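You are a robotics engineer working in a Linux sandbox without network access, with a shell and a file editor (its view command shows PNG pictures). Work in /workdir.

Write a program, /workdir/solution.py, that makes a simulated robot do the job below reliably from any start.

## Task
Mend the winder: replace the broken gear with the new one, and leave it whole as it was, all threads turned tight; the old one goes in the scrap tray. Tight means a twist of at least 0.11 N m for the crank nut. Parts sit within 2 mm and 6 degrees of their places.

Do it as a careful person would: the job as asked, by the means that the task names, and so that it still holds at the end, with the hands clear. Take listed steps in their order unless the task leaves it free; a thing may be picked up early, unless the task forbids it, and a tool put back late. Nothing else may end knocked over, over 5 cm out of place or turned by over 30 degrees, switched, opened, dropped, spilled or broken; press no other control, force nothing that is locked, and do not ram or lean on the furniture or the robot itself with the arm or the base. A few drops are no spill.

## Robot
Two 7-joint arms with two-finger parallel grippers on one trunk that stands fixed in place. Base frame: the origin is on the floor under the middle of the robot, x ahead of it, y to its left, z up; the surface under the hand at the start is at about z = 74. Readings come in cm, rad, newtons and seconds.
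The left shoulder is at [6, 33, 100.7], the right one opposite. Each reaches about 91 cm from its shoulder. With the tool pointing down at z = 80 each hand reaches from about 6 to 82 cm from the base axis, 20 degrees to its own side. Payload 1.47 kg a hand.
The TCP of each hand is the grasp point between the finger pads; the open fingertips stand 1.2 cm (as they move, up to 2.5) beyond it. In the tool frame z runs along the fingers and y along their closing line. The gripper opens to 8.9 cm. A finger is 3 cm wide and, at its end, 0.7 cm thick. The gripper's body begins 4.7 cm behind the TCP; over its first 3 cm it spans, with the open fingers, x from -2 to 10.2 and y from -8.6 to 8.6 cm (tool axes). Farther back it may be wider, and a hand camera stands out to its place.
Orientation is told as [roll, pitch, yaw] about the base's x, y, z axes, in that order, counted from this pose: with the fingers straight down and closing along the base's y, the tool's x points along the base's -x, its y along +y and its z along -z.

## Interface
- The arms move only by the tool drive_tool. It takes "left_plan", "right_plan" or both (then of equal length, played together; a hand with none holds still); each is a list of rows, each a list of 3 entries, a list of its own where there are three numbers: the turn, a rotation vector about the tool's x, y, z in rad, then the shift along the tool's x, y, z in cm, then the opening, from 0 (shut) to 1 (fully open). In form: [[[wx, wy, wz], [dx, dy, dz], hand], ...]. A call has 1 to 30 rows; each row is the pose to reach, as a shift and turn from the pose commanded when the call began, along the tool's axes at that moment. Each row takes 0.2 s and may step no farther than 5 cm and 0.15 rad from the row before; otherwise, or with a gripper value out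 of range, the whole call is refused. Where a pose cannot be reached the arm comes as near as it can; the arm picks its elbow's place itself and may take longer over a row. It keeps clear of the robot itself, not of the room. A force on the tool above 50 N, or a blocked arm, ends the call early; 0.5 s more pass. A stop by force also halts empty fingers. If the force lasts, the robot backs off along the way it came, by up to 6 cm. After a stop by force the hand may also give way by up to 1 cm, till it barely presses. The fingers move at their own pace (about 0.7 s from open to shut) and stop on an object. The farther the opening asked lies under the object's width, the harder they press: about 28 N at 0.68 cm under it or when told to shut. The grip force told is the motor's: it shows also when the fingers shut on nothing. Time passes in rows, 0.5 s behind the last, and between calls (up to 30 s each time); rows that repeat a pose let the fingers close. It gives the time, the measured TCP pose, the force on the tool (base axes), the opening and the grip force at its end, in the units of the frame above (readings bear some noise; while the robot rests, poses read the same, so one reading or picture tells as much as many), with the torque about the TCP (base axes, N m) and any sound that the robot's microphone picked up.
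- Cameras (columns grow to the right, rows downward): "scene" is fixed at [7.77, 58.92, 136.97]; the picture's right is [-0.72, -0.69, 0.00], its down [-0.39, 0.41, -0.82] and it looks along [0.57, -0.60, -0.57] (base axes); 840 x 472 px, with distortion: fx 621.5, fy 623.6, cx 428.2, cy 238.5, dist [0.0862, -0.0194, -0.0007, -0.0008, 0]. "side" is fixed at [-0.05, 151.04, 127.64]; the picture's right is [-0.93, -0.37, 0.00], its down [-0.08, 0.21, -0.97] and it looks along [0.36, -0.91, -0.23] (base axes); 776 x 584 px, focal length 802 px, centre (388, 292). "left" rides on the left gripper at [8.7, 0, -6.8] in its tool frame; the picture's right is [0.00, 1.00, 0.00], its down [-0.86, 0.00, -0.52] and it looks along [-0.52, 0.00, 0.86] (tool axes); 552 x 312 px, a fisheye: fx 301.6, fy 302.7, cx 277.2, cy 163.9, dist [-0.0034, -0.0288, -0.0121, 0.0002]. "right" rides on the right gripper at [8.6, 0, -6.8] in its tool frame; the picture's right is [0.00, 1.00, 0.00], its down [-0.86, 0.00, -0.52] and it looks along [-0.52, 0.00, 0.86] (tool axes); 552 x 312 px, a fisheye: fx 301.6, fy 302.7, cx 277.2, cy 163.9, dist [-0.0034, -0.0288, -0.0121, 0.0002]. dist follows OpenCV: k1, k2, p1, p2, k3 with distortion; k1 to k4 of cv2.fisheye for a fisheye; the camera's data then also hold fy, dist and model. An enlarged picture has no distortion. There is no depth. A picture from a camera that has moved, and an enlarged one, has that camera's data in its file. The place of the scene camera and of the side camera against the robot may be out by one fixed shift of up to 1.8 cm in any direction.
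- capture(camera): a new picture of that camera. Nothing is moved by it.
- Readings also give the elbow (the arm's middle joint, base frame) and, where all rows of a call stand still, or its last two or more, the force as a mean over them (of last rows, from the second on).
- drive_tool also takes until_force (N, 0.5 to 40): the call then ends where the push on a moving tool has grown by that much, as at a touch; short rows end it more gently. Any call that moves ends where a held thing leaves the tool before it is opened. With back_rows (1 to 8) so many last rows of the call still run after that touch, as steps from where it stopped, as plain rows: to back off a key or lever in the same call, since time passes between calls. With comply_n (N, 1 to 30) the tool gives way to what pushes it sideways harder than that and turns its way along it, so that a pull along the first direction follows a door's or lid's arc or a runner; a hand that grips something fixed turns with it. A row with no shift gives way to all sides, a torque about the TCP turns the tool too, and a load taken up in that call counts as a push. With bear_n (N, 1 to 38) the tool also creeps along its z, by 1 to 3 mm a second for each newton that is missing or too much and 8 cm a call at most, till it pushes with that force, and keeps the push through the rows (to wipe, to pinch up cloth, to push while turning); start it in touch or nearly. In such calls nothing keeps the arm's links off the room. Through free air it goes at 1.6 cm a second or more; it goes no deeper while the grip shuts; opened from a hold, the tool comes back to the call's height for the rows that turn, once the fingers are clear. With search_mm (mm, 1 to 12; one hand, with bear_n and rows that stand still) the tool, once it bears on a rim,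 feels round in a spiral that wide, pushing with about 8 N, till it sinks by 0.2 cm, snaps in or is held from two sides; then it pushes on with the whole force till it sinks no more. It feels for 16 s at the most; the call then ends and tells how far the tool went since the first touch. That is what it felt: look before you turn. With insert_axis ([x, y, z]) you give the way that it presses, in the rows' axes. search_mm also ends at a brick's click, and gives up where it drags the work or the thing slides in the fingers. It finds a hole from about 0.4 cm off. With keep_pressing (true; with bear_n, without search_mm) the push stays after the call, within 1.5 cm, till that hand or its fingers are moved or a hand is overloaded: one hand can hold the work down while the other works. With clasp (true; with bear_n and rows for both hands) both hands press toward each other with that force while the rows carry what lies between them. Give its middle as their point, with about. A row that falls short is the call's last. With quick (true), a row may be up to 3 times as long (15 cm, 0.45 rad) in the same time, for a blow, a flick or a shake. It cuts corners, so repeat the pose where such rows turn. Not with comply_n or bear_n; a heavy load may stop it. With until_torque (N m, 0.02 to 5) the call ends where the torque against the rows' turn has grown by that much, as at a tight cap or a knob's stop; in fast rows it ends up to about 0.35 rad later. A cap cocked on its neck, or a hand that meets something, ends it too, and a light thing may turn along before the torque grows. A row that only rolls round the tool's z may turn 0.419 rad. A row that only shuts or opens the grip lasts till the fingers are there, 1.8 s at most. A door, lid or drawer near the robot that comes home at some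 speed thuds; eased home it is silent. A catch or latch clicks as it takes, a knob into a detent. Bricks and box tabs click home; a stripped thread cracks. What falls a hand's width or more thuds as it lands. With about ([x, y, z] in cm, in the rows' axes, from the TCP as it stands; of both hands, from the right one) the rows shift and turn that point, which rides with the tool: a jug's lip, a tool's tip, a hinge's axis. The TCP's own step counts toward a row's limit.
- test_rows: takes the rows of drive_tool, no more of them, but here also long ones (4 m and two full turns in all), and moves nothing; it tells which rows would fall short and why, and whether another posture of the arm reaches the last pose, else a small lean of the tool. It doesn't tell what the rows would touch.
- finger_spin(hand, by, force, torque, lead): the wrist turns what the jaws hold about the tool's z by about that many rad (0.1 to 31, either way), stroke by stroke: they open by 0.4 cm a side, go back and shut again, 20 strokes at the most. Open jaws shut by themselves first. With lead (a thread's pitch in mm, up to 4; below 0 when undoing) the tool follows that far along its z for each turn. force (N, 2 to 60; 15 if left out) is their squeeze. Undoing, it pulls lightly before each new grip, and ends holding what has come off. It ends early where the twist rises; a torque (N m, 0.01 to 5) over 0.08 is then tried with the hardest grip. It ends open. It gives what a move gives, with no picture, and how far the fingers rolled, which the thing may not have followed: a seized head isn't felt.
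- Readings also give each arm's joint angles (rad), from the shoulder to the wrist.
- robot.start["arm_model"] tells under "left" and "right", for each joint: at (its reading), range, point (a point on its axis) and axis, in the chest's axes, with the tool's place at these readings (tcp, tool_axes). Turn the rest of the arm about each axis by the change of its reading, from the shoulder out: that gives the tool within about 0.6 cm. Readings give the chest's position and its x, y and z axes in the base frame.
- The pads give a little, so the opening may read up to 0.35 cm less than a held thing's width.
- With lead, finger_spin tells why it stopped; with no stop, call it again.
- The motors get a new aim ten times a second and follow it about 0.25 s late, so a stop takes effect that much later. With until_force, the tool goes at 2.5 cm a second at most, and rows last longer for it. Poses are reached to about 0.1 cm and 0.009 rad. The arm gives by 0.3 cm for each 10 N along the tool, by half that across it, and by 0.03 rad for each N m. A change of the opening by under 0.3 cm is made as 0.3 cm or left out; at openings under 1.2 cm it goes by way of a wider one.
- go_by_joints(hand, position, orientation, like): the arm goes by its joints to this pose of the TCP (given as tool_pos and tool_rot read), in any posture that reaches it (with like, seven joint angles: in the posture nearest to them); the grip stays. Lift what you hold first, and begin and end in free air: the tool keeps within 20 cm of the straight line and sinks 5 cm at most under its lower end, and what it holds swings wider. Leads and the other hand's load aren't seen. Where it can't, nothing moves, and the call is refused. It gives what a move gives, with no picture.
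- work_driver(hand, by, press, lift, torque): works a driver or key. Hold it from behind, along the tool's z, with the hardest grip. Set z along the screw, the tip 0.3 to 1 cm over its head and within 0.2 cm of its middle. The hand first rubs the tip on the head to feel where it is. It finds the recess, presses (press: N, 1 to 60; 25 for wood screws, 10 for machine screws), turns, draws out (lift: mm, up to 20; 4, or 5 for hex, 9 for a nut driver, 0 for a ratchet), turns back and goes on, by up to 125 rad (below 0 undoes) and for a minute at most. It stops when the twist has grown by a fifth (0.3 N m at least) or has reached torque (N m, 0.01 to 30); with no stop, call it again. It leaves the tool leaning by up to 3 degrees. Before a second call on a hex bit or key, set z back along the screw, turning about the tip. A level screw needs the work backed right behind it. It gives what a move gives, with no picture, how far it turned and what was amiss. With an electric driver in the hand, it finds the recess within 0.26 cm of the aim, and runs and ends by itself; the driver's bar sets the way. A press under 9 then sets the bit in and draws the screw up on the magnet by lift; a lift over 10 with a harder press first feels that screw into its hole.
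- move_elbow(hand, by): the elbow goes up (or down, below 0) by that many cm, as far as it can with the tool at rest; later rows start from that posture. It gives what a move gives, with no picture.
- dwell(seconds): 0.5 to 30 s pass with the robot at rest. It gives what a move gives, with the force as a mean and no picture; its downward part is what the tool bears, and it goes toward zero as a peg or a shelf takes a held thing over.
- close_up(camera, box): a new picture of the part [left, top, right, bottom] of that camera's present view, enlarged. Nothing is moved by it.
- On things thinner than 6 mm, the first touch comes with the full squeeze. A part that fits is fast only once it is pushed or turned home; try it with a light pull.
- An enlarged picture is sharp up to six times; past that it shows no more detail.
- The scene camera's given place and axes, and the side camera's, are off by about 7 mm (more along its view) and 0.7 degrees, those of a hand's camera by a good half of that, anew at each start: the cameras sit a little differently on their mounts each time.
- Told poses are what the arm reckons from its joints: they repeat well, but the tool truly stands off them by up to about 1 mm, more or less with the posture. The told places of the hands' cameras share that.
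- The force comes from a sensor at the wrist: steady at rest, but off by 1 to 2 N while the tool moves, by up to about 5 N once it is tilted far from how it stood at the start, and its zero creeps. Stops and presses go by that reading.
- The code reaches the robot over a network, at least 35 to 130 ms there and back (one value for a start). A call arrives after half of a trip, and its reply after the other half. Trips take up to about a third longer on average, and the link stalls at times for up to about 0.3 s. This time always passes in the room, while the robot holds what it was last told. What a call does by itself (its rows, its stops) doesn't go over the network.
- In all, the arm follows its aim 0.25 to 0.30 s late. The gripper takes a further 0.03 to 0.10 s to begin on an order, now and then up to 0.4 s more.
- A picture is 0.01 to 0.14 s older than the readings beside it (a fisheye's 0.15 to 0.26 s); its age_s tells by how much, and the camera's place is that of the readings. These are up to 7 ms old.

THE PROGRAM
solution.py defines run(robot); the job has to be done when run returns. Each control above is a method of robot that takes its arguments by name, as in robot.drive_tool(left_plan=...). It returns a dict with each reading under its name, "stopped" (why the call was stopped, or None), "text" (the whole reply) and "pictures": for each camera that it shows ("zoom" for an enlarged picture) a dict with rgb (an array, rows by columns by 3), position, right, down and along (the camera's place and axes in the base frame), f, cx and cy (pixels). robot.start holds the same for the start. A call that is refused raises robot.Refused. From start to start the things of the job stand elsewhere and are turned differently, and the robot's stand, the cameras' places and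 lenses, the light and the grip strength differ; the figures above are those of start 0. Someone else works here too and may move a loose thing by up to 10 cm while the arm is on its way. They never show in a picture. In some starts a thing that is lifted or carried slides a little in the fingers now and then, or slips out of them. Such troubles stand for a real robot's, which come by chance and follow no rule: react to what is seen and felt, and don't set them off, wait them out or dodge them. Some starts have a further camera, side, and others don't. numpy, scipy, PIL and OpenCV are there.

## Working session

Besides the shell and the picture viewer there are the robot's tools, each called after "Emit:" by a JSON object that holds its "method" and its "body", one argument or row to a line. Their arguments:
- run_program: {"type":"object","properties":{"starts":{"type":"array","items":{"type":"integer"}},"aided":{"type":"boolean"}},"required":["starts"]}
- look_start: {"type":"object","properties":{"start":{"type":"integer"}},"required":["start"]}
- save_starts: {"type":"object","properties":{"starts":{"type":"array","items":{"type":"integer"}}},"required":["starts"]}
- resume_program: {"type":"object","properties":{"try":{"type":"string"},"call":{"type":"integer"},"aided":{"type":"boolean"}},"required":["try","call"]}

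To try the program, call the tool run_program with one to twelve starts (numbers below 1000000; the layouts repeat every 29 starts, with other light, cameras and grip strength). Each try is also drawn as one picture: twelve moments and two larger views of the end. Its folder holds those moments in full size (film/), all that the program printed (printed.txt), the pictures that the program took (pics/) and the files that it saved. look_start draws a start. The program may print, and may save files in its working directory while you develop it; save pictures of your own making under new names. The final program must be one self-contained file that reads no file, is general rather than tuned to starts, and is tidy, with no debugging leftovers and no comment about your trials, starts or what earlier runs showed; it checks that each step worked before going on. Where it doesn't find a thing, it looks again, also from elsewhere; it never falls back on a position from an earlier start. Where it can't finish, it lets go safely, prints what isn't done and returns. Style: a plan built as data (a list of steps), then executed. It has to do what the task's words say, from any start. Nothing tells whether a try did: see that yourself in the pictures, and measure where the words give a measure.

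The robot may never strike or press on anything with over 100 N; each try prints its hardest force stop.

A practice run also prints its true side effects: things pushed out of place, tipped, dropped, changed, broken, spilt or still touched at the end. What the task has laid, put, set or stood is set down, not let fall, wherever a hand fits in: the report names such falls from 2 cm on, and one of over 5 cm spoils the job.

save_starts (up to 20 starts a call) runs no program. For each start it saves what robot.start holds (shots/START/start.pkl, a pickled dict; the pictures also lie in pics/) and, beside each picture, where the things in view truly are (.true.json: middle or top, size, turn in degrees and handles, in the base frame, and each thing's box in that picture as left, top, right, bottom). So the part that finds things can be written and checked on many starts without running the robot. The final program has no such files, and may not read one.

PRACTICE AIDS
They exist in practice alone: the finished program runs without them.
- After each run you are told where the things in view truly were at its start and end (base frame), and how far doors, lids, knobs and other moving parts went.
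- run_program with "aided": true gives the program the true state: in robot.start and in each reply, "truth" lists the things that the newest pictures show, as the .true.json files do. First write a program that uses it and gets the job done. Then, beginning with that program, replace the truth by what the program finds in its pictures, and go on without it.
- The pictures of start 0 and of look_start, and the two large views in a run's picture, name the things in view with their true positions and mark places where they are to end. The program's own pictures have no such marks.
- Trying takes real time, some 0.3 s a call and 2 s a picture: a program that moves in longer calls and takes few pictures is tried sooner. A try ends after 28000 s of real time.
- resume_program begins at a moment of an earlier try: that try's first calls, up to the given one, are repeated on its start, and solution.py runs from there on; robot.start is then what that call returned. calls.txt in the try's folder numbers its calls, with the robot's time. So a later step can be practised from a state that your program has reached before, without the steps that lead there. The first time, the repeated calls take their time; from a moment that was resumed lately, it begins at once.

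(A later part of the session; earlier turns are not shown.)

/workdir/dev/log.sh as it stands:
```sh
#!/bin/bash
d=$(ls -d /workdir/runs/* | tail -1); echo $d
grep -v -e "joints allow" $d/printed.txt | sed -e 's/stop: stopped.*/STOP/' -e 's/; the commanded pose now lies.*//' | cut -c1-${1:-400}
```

```bash
cd /workdir; dev/log.sh | grep -v -e "^right_"
```

```text
/workdir/runs/014_start0
 t 287.8 left [57.94, 14.22, 90.11] [-0.002, 0.002, -2.087] F [0.3, 0.0, -0.7] T [0.0, 0.06, -0.03] o 2.04 g 27.6 stop: None
 t 289.6 left [53.0, 36.01, 90.01] [-0.002, 0.002, -2.086] F [0.5, -0.3, -0.6] T [0.04, 0.08, -0.01] o 2.04 g 28.3 stop: None
 t 290.8 left [53.0, 36.01, 78.35] [-0.002, 0.002, -2.086] F [0.1, 0.0, -0.6] T [0.01, 0.03, -0.02] o 2.04 g 27.7 stop: None
touch t 292.5 left [52.98, 36.03, 77.75] [-0.002, 0.002, -2.086] F [0.2, -0.2, -0.4] T [0.03, 0.03, -0.01] o 2.04 g 27.4 STOP
    | stopped in row 6 (left hand): the force on the tool changed by as much as was asked
grip t 293.6 left [52.98, 36.03, 77.75] [-0.002, 0.002, -2.086] F [0.2, -0.1, -0.2] T [0.01, 0.04, -0.01] o 3.44 g 0.0 stop: None
 t 294.4 left [52.95, 36.02, 79.97] [0.004, -0.002, -2.086] F [-0.1, 0.0, -0.5] T [0.01, 0.0, -0.01] o 3.49 g 0.1 stop: None
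 t 295.8 left [52.97, 36.02, 77.61] [0.004, -0.002, -2.086] F [0.1, -0.1, -0.1] T [0.03, 0.02, -0.01] o 3.49 g 0.0 stop: None
grip t 296.8 left [52.97, 36.01, 77.62] [0.004, -0.002, -2.086] F [0.2, -0.1, -0.1] T [0.02, 0.05, 0.0] o 2.04 g 21.8 stop: None
 t 298.8 left [53.02, 35.94, 90.03] [-0.002, 0.002, -2.086] F [0.2, -0.6, -0.8] T [0.07, 0.04, -0.01] o 2.04 g 21.8 stop: None
 t 300.6 left [57.94, 14.18, 89.95] [0.002, 0.0, -2.086] F [0.5, 0.4, -0.7] T [-0.03, 0.07, -0.01] o 2.04 g 22.3 stop: None
 t 301.8 left [57.84, 14.16, 84.99] [0.004, 0.0, -2.087] F [0.4, -0.3, -0.6] T [0.05, 0.06, -0.01] o 2.04 g 21.5 stop: None
nut t 305.5 left [57.88, 14.21, 83.65] [0.004, -0.002, -2.087] F [0.3, -0.2, -0.2] T [0.0, 0.02, -0.01] o 2.04 g 21.8 STOP
    | stopped in row 16 (left hand): the force on the tool changed by as much as was asked
   T crank nut [57.9, 14.2, 81.5] -97.0 0 [80.8, 82.2]
spin t 345.7 left [57.92, 14.24, 83.39] [0.003, -0.007, 1.012] F [0.4, 0.0, -0.3] T [0.01, 0.06, -0.01] o 3.15 g 0.0 stop: None
    | fingers rolled: 12.601
    | strokes: 5
   T crank nut [57.8, 14.2, 81.3] -100.0 0 [80.6, 82.0]
   T winder base [60.3, 18.5, 80.1] -120.0 0 [74.8, 85.4]
   T winder crank [56.9, 12.6, 80.7] -120.0 4 [78.4, 82.9]
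spin t 395.6 left [57.86, 14.16, 83.23] [0.007, -0.024, 0.967] F [0.4, 0.0, -0.4] T [0.01, 0.06, 0.0] o 3.15 g 0.1 stop: None
    | fingers rolled: 12.601
    | strokes: 6
   T crank nut [57.8, 14.2, 81.1] -102.0 0 [80.4, 81.8]
   T winder base [60.3, 18.5, 80.1] -120.0 0 [74.8, 85.4]
   T winder crank [56.9, 12.6, 80.7] -120.0 4 [78.4, 82.9]
spin t 454.0 left [57.87, 14.17, 83.1] [-0.016, -0.018, 1.946] F [0.4, 0.2, -0.7] T [0.0, 0.06, -0.01] o 3.15 g 0.0 stop: the twist at the wrist rose to the torque asked for
    | fingers rolled: 12.043
    | strokes: 7
    | stopped: the twist at the wrist rose to the torque asked for
   T crank nut [57.8, 14.2, 80.9] -91.0 0 [80.2, 81.6]
   T winder base [60.3, 18.5, 80.1] -120.0 0 [74.8, 85.4]
   T winder crank [56.9, 12.6, 80.7] -120.0 4 [78.4, 82.9]
spin t 465.8 left [57.86, 14.17, 83.1] [-0.012, -0.016, 1.885] F [0.4, 0.5, -0.6] T [-0.05, 0.07, -0.01] o 3.15 g 0.0 stop: the twist at the wrist rose to the torque asked for
    | fingers rolled: 0.017
    | strokes: 2
    | stopped: the twist at the wrist rose to the torque asked for
   T crank nut [57.8, 14.2, 80.9] -95.0 0 [80.2, 81.6]
   T winder base [60.3, 18.5, 80.1] -120.0 0 [74.8, 85.4]
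   T winder crank [56.9, 12.6, 80.7] -120.0 4 [78.4, 82.9]
t: 465.8
left_tool_pos: [57.86, 14.17, 83.1]
left_tool_rot: [-0.012, -0.016, 1.885]
left_ft_force: [0.4, 0.5, -0.6]
left_mean force: [0.4, 0.51, -0.62]
left_torque: [-0.05, 0.07, -0.01]
left_opening: 3.15
left_grasp_force: 0.0
left_joint angles: [0.098, 0.449, 0.286, 1.874, -0.192, 0.845, -0.771]
left_elbow: [22.99, 29.91, 124.9]
chest position: [0.01, -0.01, 100.67]
chest axes: [[1.0, 0.0, 0.0], [0.0, 1.0, 0.0], [0.0, 0.0, 1.0]]
fingers rolled: 0.017
strokes: 2
stopped: the twist at the wrist rose to the torque asked for
grip t 466.9 left [57.87, 14.17, 83.1] [-0.012, -0.016, 1.885] F [0.7, 0.7, -0.4] T [-0.06, 0.07, -0.02] o 2.04 g 27.5 stop: None
twist t 468.1 left [57.87, 14.18, 83.1] [-0.01, -0.016, 1.873] F [0.3, 0.4, -0.4] T [-0.07, 0.06, 0.16] o 2.04 g 27.5 stop: None
twist t 469.2 left [57.87, 14.18, 83.1] [-0.011, -0.016, 1.851] F [0.4, 0.0, -0.5] T [-0.04, 0.06, 0.18] o 2.04 g 27.4 stop: None
twist t 470.4 left [57.87, 14.18, 83.1] [-0.01, -0.014, 1.831] F [0.3, 0.1, -0.5] T [-0.03, 0.04, 0.13] o 2.04 g 27.7 stop: None
twist t 471.6 left [57.86, 14.18, 83.1] [-0.014, -0.017, 1.807] F [0.6, 0.2, -0.7] T [-0.06, 0.08, 0.24] o 2.04 g 27.9 stop: None
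twist t 472.8 left [57.86, 14.19, 83.1] [-0.012, -0.016, 1.789] F [0.5, 0.5, -0.6] T [-0.07, 0.11, 0.31] o 2.04 g 28.1 stop: None
twist t 474.0 left [57.86, 14.19, 83.1] [-0.013, -0.016, 1.77] F [0.6, 0.5, -0.7] T [-0.08, 0.07, 0.38] o 2.08 g 27.9 stop: None
twist t 475.2 left [57.87, 14.19, 83.1] [-0.009, -0.019, 1.747] F [0.1, 0.5, -0.7] T [-0.05, 0.06, 0.38] o 2.08 g 27.4 stop: None
twist t 476.4 left [57.86, 14.19, 83.1] [-0.011, -0.019, 1.728] F [0.4, 0.6, -0.7] T [-0.06, 0.05, 0.32] o 2.08 g 28.2 stop: None
twist t 477.7 left [57.87, 14.17, 83.1] [-0.007, -0.019, 1.703] F [0.1, 0.5, -0.6] T [-0.05, 0.08, 0.31] o 2.12 g 28.1 stop: None
twist t 478.9 left [57.87, 14.17, 83.1] [-0.008, -0.017, 1.686] F [0.3, 0.5, -0.6] T [-0.09, 0.07, 0.32] o 2.12 g 28.1 stop: None
twist t 480.1 left [57.87, 14.19, 83.1] [-0.009, -0.018, 1.667] F [0.3, 0.6, -0.8] T [-0.06, 0.07, 0.3] o 2.12 g 27.6 stop: None
   T crank nut [57.8, 14.2, 80.9] -98.0 0 [80.2, 81.6]
   T winder base [60.3, 18.5, 80.1] -120.0 0 [74.8, 85.4]
   T winder crank [56.9, 12.6, 80.7] -120.0 4 [78.4, 82.9]
```

```bash
cd /workdir && ls && ls dev runs && cat dev/lib0.py && cat dev/mont.py && cat dev/log.sh
```

```text
dev
pics
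runs
shots
solution.py
start0
dev:
e1.py
e10.py
e2.py
e3.py
e4.py
e5.py
e6.py
e7.py
e8.py
e9.py
lay.py
lib0.py
log.sh
mont.py
sheet.py

runs:
003_start0
004_start0
005_start0
006_start0
007_start0
008_start0
009_start0
010_start0
011_start0
012_start0
013_start0
014_start0
import numpy as np, cv2, pickle, math
from scipy.spatial.transform import Rotation as Rot
R0=np.diag([-1.,1,-1])
def ori(yaw=0,pitch=0,roll=0):
    return Rot.from_euler('xyz',[roll,pitch,yaw]).as_matrix()@R0
class Rig:
    def __init__(s,robot):
        s.r=robot; s.last=dict(robot.start); s.grip={h:min(1,s.last[h+'_opening']/8.88) for h in('left','right')}
        s.truth={}; s.note(robot.start); s.n=0; s.cmd={h:s.pose(h) for h in('left','right')}
    def note(s,r):
        if 'left_tool_pos' in r: s.last=r
        for t in r.get('truth',[]) or []:
            if 'centre' in t: s.truth[t['name']]=t
        return r
    def pose(s,h):
        return np.array(s.last[h+'_tool_pos']),Rot.from_euler('xyz',s.last[h+'_tool_rot']).as_matrix()@R0
    def show(s,h,tag=''):
        r=s.last
        print(tag,'t',r['t'],h,r[h+'_tool_pos'],r[h+'_tool_rot'],'F',r[h+'_ft_force'],'T',r[h+'_torque'],'o',r[h+'_opening'],'g',r[h+'_grasp_force'],'stop:',r['stopped'])
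    def extra(s):
        for l in s.last['text'].split('\n'):
            if not l.startswith(('left_','right_','chest','t:')): print('    |',l)
    def move(s,h,p=None,R=None,grip=None,step=4.0,rstep=0.12,hold=0,tag='',**kw):
        p0,Q=s.cmd[h]
        p=p0 if p is None else np.array(p,float); R=Q if R is None else R
        if grip is not None: s.grip[h]=grip/8.88
        d=Q.T@(p-p0); w=Rot.from_matrix(Q.T@R).as_rotvec()
        n=max(1,math.ceil(np.linalg.norm(d)/step),math.ceil(np.linalg.norm(w)/rstep))
        if n+hold>30:
            s.move(h,(p+p0)/2,Q@Rot.from_rotvec(w/2).as_matrix(),grip,step,rstep,**kw)
            return s.move(h,p,R,grip,step,rstep,hold,tag,**kw)
        rows=[[list(w*i/n),list(d*i/n),float(min(1,s.grip[h]))] for i in list(range(1,n+1))+[n]*hold]
        r=s.note(s.r.drive_tool(**{h+'_plan':rows},**kw)); s.show(h,tag); s.extra()
        pm,Rm=s.pose(h)
        if r['stopped'] or 'out of reach' in r['text'] or 'bear_n' in kw:
            u=(p-p0)/(np.linalg.norm(p-p0)+1e-9)
            s.cmd[h]=(p0+u*(u@(pm-p0)),R if np.linalg.norm(w)<0.02 else Rm) if "row's line" in r['text'] else (pm,Rm)
        elif np.linalg.norm(r[h+'_ft_force'])<1.8: s.cmd[h]=(p+0.3*(pm-p),Rot.from_rotvec(0.3*Rot.from_matrix(Rm@R.T).as_rotvec()).as_matrix()@R)
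        else: s.cmd[h]=(p,R)
        return r
    def spin(s,h,**kw):
        r=s.note(s.r.finger_spin(hand=h,**kw)); s.show(h,'spin'); s.extra(); s.cmd[h]=s.pose(h); return r
    def hand(s,h,w,tag='grip'):
        s.grip[h]=min(1,w/8.88)
        r=s.note(s.r.drive_tool(**{h+'_plan':[[[0,0,0],[0,0,0],s.grip[h]]]})); s.show(h,tag); s.extra(); return r
    def snap(s,cam,name,box=None):
        r=s.note(s.r.capture(camera=cam) if box is None else s.r.close_up(camera=cam,box=[int(b) for b in box]))
        p=list(r['pictures'].values())[0]
        cv2.imwrite(name+'.png',p['rgb'][...,::-1])
        pickle.dump(dict(pic=p,last={k:v for k,v in s.last.items() if k!='pictures'},truth=r.get('truth'),cam=cam),open(name+'.pkl','wb'))
        return p
    def look(s,h,target,dist,yaw=0,pitch=0):
        R=ori(yaw,pitch); cam=np.array(target)-R@np.array([-0.518,0,0.855])*dist
        return s.move(h,cam-R@np.array([8.65,0,-6.8]),R,tag='look')
    def tr(s,*names):
        for n in names or s.truth:
            t=s.truth.get(n)
            if t: print('   T',n,t['centre'],t['yaw'],t['tilt'],t['foot_top_z'])
    def zoom(s,h,name,pt,half=60):
        p,R=s.pose(h); cam=p+R@np.array([8.65,0,-6.8]); d=R.T@(np.array(pt)-cam)
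        x,y,z=d@[0,1,0],d@[-.855,0,-.518],d@[-.518,0,.855]; r=math.hypot(x,y)+1e-9; th=math.atan2(r,z)
        u,v=277+302*th*x/r,164+302*th*y/r
        return s.snap(h,name,[max(0,u-half),max(0,v-half),min(552,u+half),min(312,v+half)])
    def orbit(s,h,name,pt,yaws,dist=17,half=100,pitch=0):
        for i,y in enumerate(yaws):
            s.look(h,pt,dist,y,pitch); s.move(h,hold=1); s.zoom(h,f'{name}{i}',pt,half)
import sys,cv2,numpy as np,os
# usage: mont.py dir cols width names...
d=sys.argv[1]; cols=int(sys.argv[2]); W=int(sys.argv[3])
I=[]
for n in sys.argv[4:]:
    im=cv2.imread(os.path.join(d,n if n.endswith('.png') else n+'.png'))
    if im is None: print('missing',n); continue
    im=cv2.resize(im,(W,int(im.shape[0]*W/im.shape[1])),interpolation=cv2.INTER_AREA if W<im.shape[1] else cv2.INTER_CUBIC)
    cv2.putText(im,os.path.basename(n),(4,14),0,0.5,(0,255,255),1); I.append(im)
rows=[]
for i in range(0,len(I),cols):
    r=I[i:i+cols]; H=max(a.shape[0] for a in r)
    r=[np.pad(a,((0,H-a.shape[0]),(0,0),(0,0))) for a in r]
    r=np.hstack(r); rows.append(np.pad(r,((0,0),(0,cols*W-r.shape[1]),(0,0))))
cv2.imwrite('/tmp/a.png',np.vstack(rows))
#!/bin/bash
d=$(ls -d /workdir/runs/* | tail -1); echo $d
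grep -v -e "joints allow" $d/printed.txt | sed -e 's/stop: stopped.*/STOP/' -e 's/; the commanded pose now lies.*//' | cut -c1-${1:-400}
```

```bash
cd /workdir && cat dev/e10.py | head -150; ls runs/012 runs/012/* | head -60; cat shots/0/pics/000_left.true.json | head -100
```

```text
def run(robot):
    g=Rig(robot); T=dict(g.truth); L='left'; g.grip[L]=1.4/8.88
    psi=math.radians(-119.6); O=np.array([57.88,14.18,0]); Z=np.array([0,0,1.]); R=ori(psi)
    g.move(L,O+Z*90,R); g.move(L,[53,36,90],R); g.move(L,[53,36,78.3],R); g.move(L,[53,36,76],R,step=0.2,until_force=3,tag='touch'); g.hand(L,3.5); g.move(L,[53,36,80],R)
    g.move(L,[53,36,77.6],R,step=1,hold=1); g.hand(L,1.4); g.move(L,[53,36,90],R,step=2)
    g.move(L,O+Z*90,R); g.move(L,O+Z*85,R,hold=1); g.move(L,O+Z*82.5,R,step=0.1,until_force=3,tag='nut'); g.tr('crank nut')
    for i in range(5):
        r=g.spin(L,by=12.6,force=25,lead=1.0,torque=0.15); g.snap(L,f's{i}'); g.tr('crank nut','winder base','winder crank')
        if r['stopped']: break
    r=g.spin(L,by=2,force=25,lead=1.0,torque=0.15); g.snap(L,f's{i}'); g.tr('crank nut','winder base','winder crank')
    print(r['text'])
    g.hand(L,1.0)
    p,R=g.pose(L)
    for k in range(1,12):
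        g.move(L,p,R@Rot.from_rotvec([0,0,0.02*k]).as_matrix(),hold=2,tag='twist')
    g.snap(L,'s9'); g.tr('crank nut','winder base','winder crank')
{"time_s": 0.0, "things": [{"name": "winder base", "centre": [60.4, 18.5, 80.1], "size": [20.6, 10.8, 10.6], "yaw": -119.0, "tilt": 0, "foot_top_z": [74.8, 85.4], "box": [97, 105, 219, 240]}, {"name": "new gear", "centre": [64.1, -11.7, 76.4], "size": [8.4, 8.4, 3.3], "yaw": -112.0, "tilt": 0, "foot_top_z": [74.8, 78.1], "box": [21, 161, 51, 200]}, {"name": "gear guard", "centre": [59.8, 17.5, 78.8], "size": [17.2, 9.6, 1.8], "yaw": -119.0, "tilt": 0, "foot_top_z": [77.9, 79.7], "box": [92, 119, 205, 205]}, {"name": "winder crank", "centre": [57.0, 12.6, 80.7], "size": [6.2, 2.8, 4.2], "yaw": -119.0, "tilt": 4, "foot_top_z": [78.4, 83.0], "box": [81, 145, 128, 176]}, {"name": "winding cone", "centre": [62.6, 22.5, 83.3], "size": [7.2, 7.2, 9.5], "yaw": -119.0, "tilt": 0, "foot_top_z": [78.6, 88.1], "box": [149, 177, 199, 245]}, {"name": "crank nut", "centre": [57.9, 14.2, 80.9], "size": [2.2, 2.2, 1.4], "yaw": -119.0, "tilt": 0, "foot_top_z": [80.2, 81.6], "box": [105, 164, 121, 181]}, {"name": "broken gear", "centre": [57.9, 14.2, 78.3], "size": [8.4, 8.4, 3.3], "yaw": -119.0, "tilt": 0, "foot_top_z": [76.7, 80.0], "box": [113, 133, 137, 170]}, {"name": "scrap tray", "top": [52.2, -2.5, 75.2], "size": [10.8, 10.4], "yaw": -4.0}, {"name": "scrap tray", "centre": [52.2, -2.5, 75.8], "size": [11.6, 11.2, 2.0], "yaw": -94.0, "tilt": 0, "foot_top_z": [74.8, 76.8], "box": [14, 83, 80, 158]}, {"name": "winder parts board", "centre": [58.9, 18.3, 74.4], "size": [66.0, 24.0, 0.8], "yaw": -94.0, "tilt": 0, "foot_top_z": [74.0, 74.8], "box": [3, 61, 384, 225]}]}ls: cannot access 'runs/012': No such file or directory
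ls: cannot access 'runs/012/*': No such file or directory
```

```bash
cd /workdir && for r in runs/*; do echo $r: $(ls $r | grep -v -e pkl | tr '\n' ' '); done; python dev/mont.py start0/pics 2 800 000_scene 000_side 000_left 000_right
```

```text
runs/003_start0: calls.txt film film.png gr_zoom.png leaf_zoom.png pics printed.txt solution.py tray_zoom.png wr_zoom.png wscene_zoom.png wside_zoom.png
runs/004_start0: calls.txt film film.png leaf0.png leaf1.png leaf2.png leaf3.png leaf4.png leaf5.png pics printed.txt solution.py top0.png top1.png
runs/005_start0: calls.txt cone0.png cone1.png cone2.png cone3.png cone3s.png cone4.png cone5.png cone6.png film film.png fing0.png fing1.2.png fing2.2.png fing4.png fing6.png fing8.88.png pics pin0.png pin1.png pin2.png printed.txt solution.py
runs/006_start0: calls.txt film film.png n0.png n1.png n1s.png n2_0.png n2_1.png n2_2.png n2_3.png n2s_0.png n2s_1.png n2s_2.png n2s_3.png pics printed.txt solution.py
runs/007_start0: calls.txt film film.png n2s_0.png n2s_1.png n2s_2.png n2s_3.png n2s_4.png n3.png n3s.png n3z.png n4.png n4s.png n4z.png pics printed.txt solution.py
runs/008_start0: a0.png a1.png a2.png a3.png b0.png b1.png b2.png c0.png c0z.png c1.png c2.png c2z.png c3z.png c4s.png c4z.png calls.txt d0.png film film.png pics printed.txt solution.py
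runs/009_start0: calls.txt film film.png g0.png g1.png g2.png g3.png g4.png g4s.png g5.png g6.png h0.png h1.png h2.png h3.png k0.png k1.png k2.png k3.png k4.png k4s.png k4z.png k5.png k6.png m0.png m1.png m2.png m3.png m4s.png pics printed.txt solution.py
runs/010_start0: calls.txt film film.png pics printed.txt solution.py
runs/011_start0: calls.txt film film.png g5.png g6.png h0.png h1.png h2.png h3.png k0.png k1.png k2.png k3.png k4.png k4s.png k4z.png k5.png ng0.png ng1.png ng2.png ng3.png ngh.png nm0.png nm1.png pics printed.txt solution.py t0.png t1.png t2.png t3.png
runs/012_start0: calls.txt film film.png i0.png i0s.png i1.png j0.png j1.png l0.png l1.png l2.png nut0.png nut1.png nut2.png o0.png o1.png pics printed.txt solution.py w0.png w1.png
runs/013_start0: calls.txt film film.png pics printed.txt s0.png s9.png solution.py
runs/014_start0: calls.txt film film.png pics printed.txt s0.png s1.png s2.png s9.png solution.py
```

View /tmp/a.png

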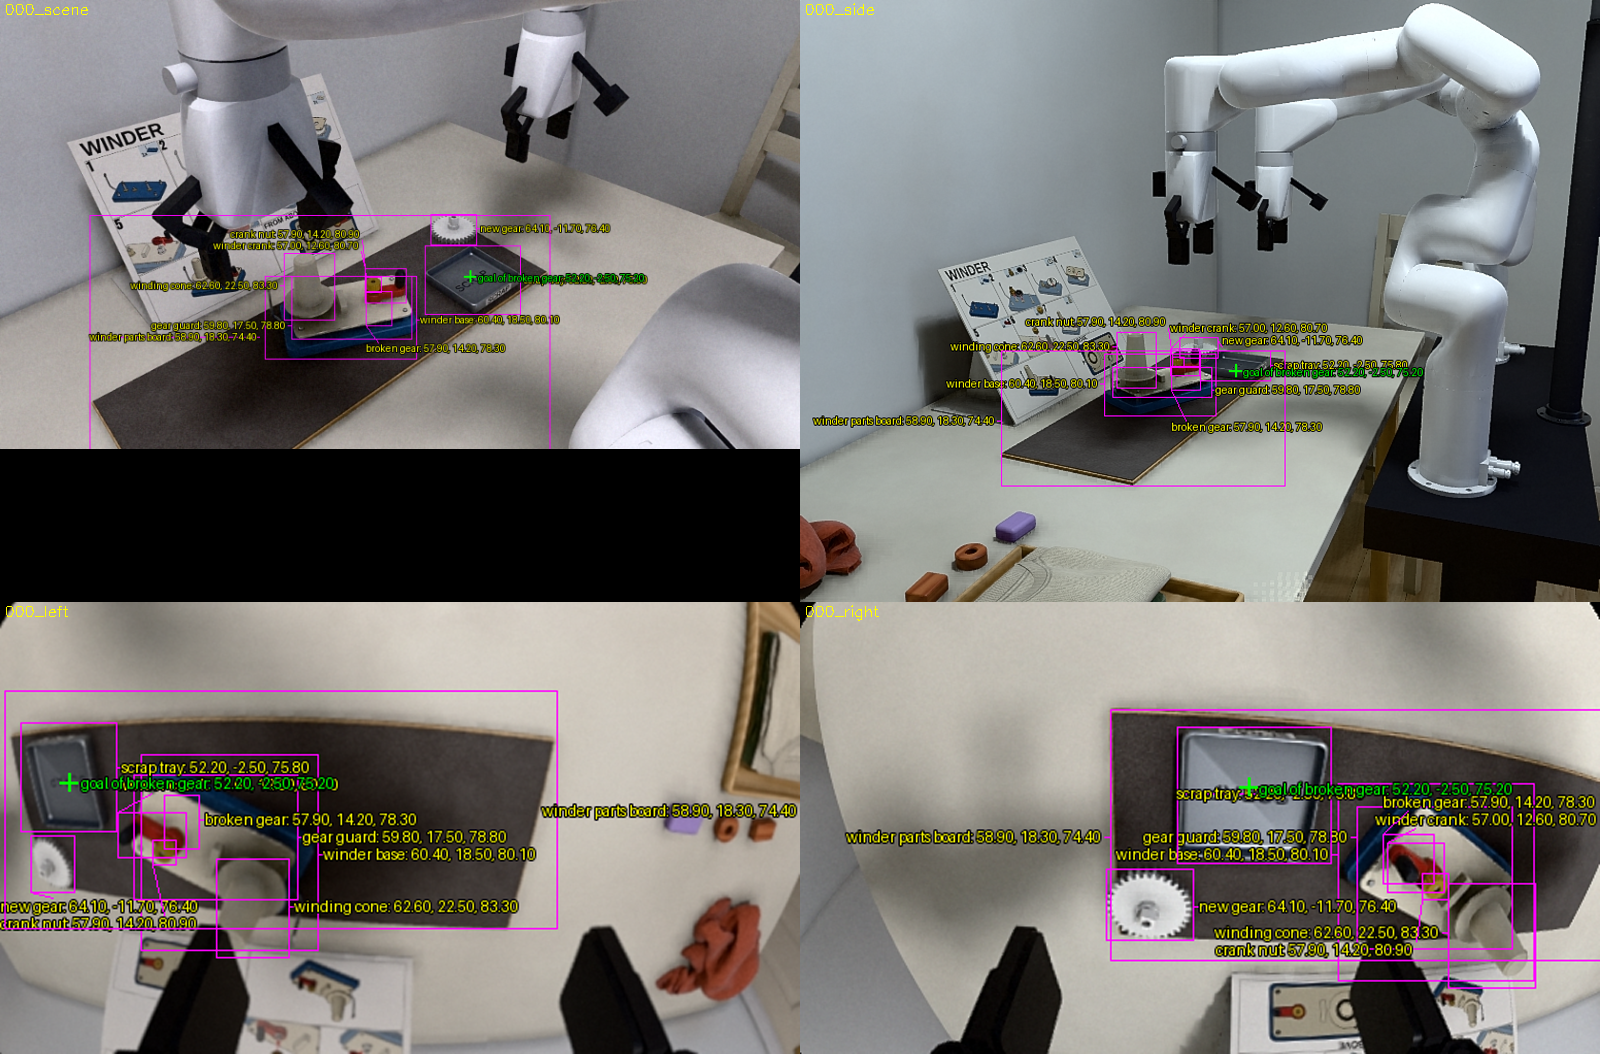

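```bash
cd /workdir && python dev/mont.py runs 4 480 004_start0/top0 004_start0/top1 005_start0/pin0 005_start0/pin1 005_start0/pin2 006_start0/n0 008_start0/a0 008_start0/a1 008_start0/a2 008_start0/a3 008_start0/d0 008_start0/b0
```

```text
(no output)
```

View /tmp/a.png

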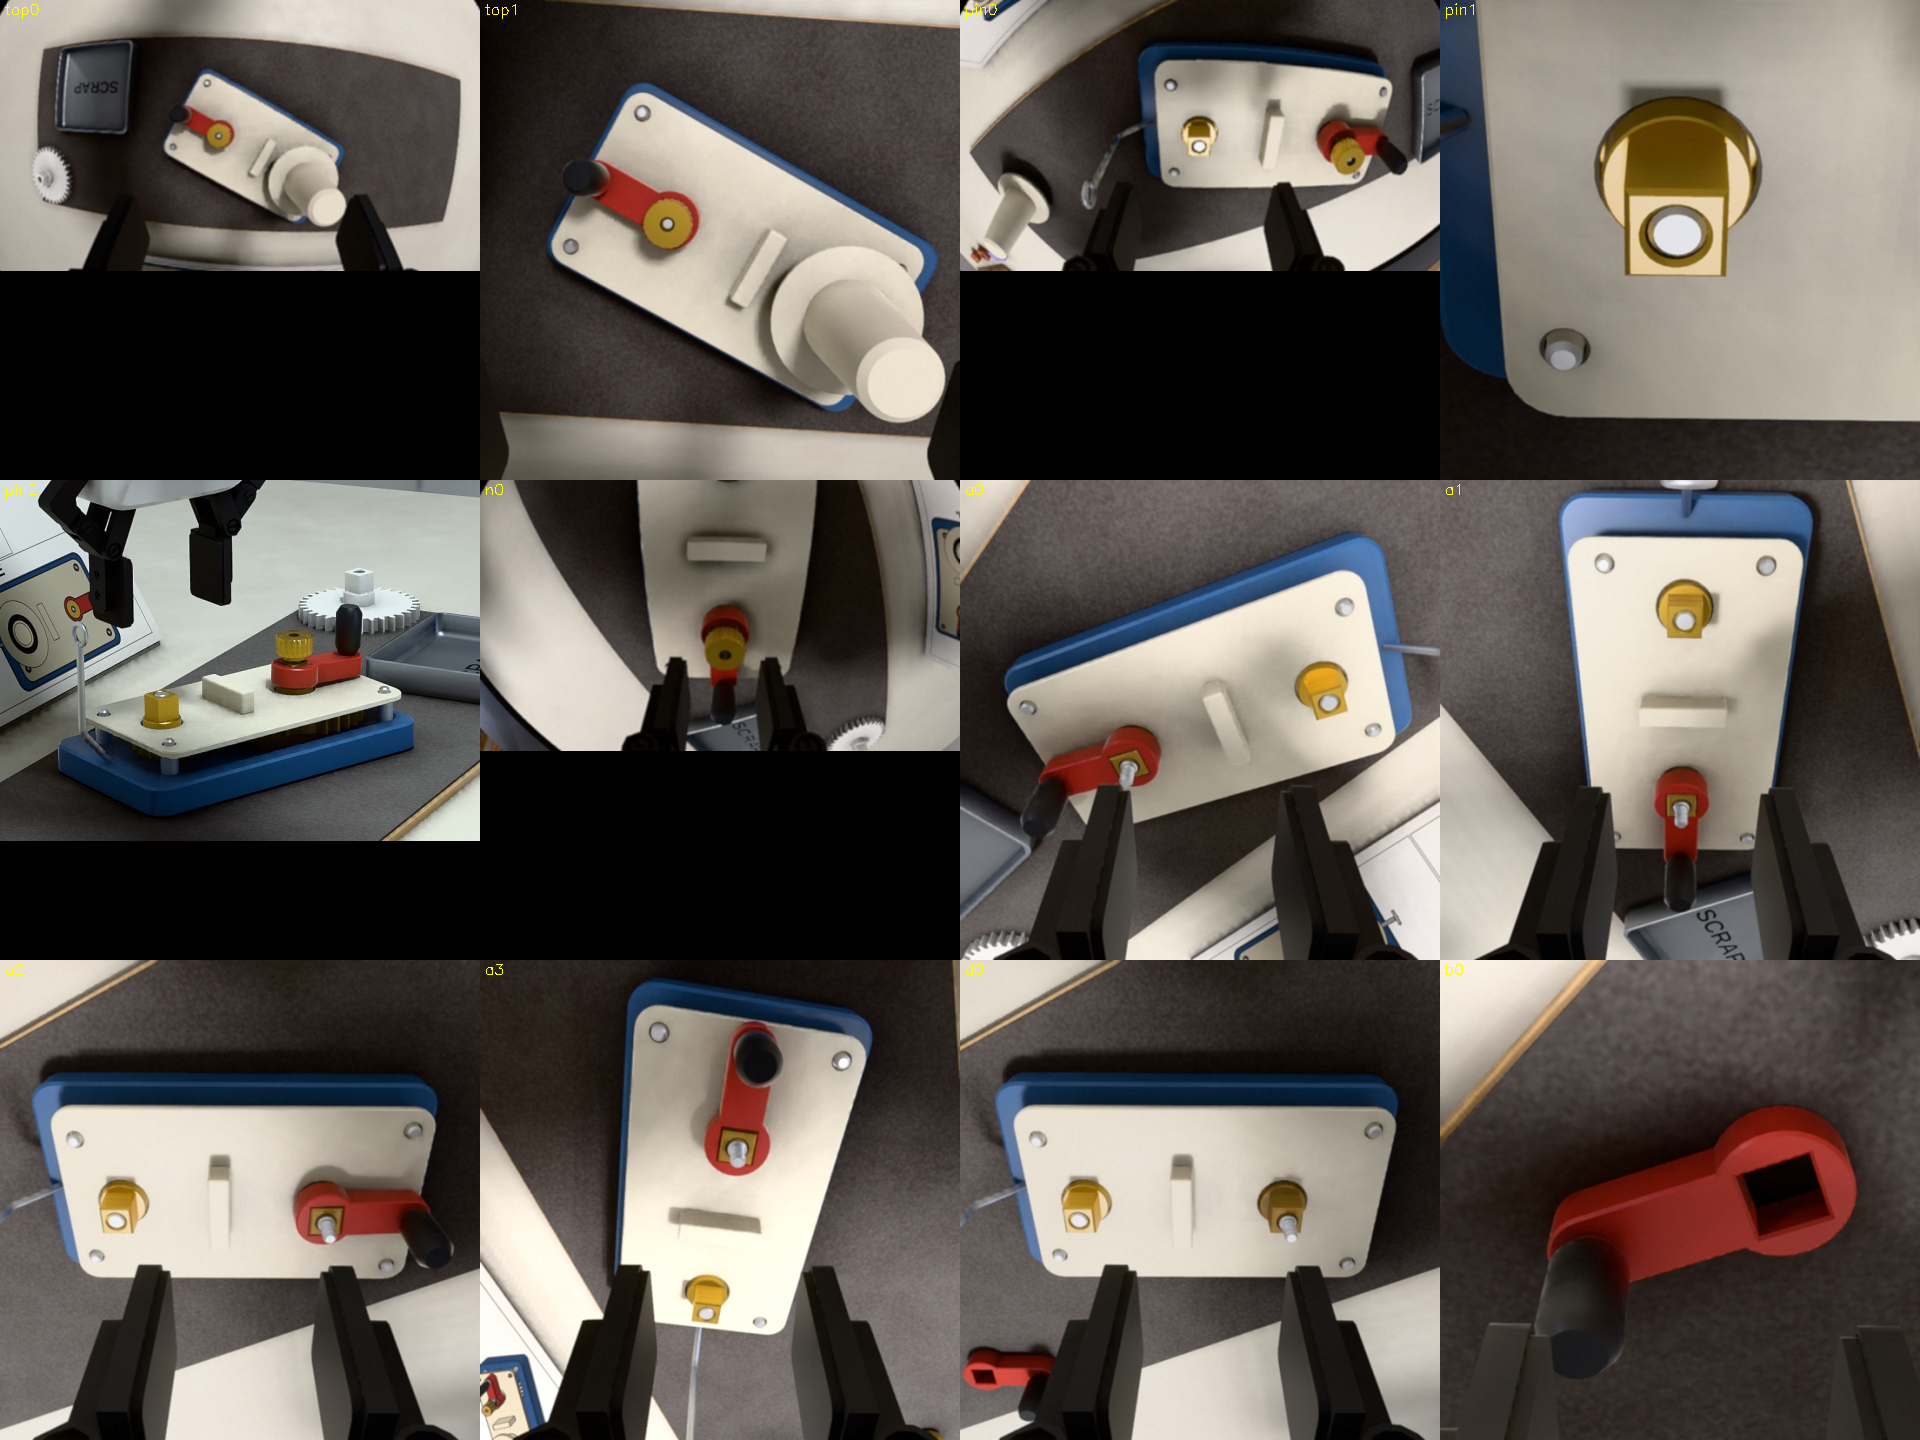

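```bash
cd /workdir && python dev/mont.py runs 4 480 009_start0/m0 009_start0/m1 009_start0/m2 009_start0/m3 011_start0/h0 011_start0/h1 011_start0/h2 011_start0/h3 011_start0/ng0 011_start0/ng1 011_start0/nm0 011_start0/t0 011_start0/g6 011_start0/k1 012_start0/i0 012_start0/w0
```

```text
(no output)
```

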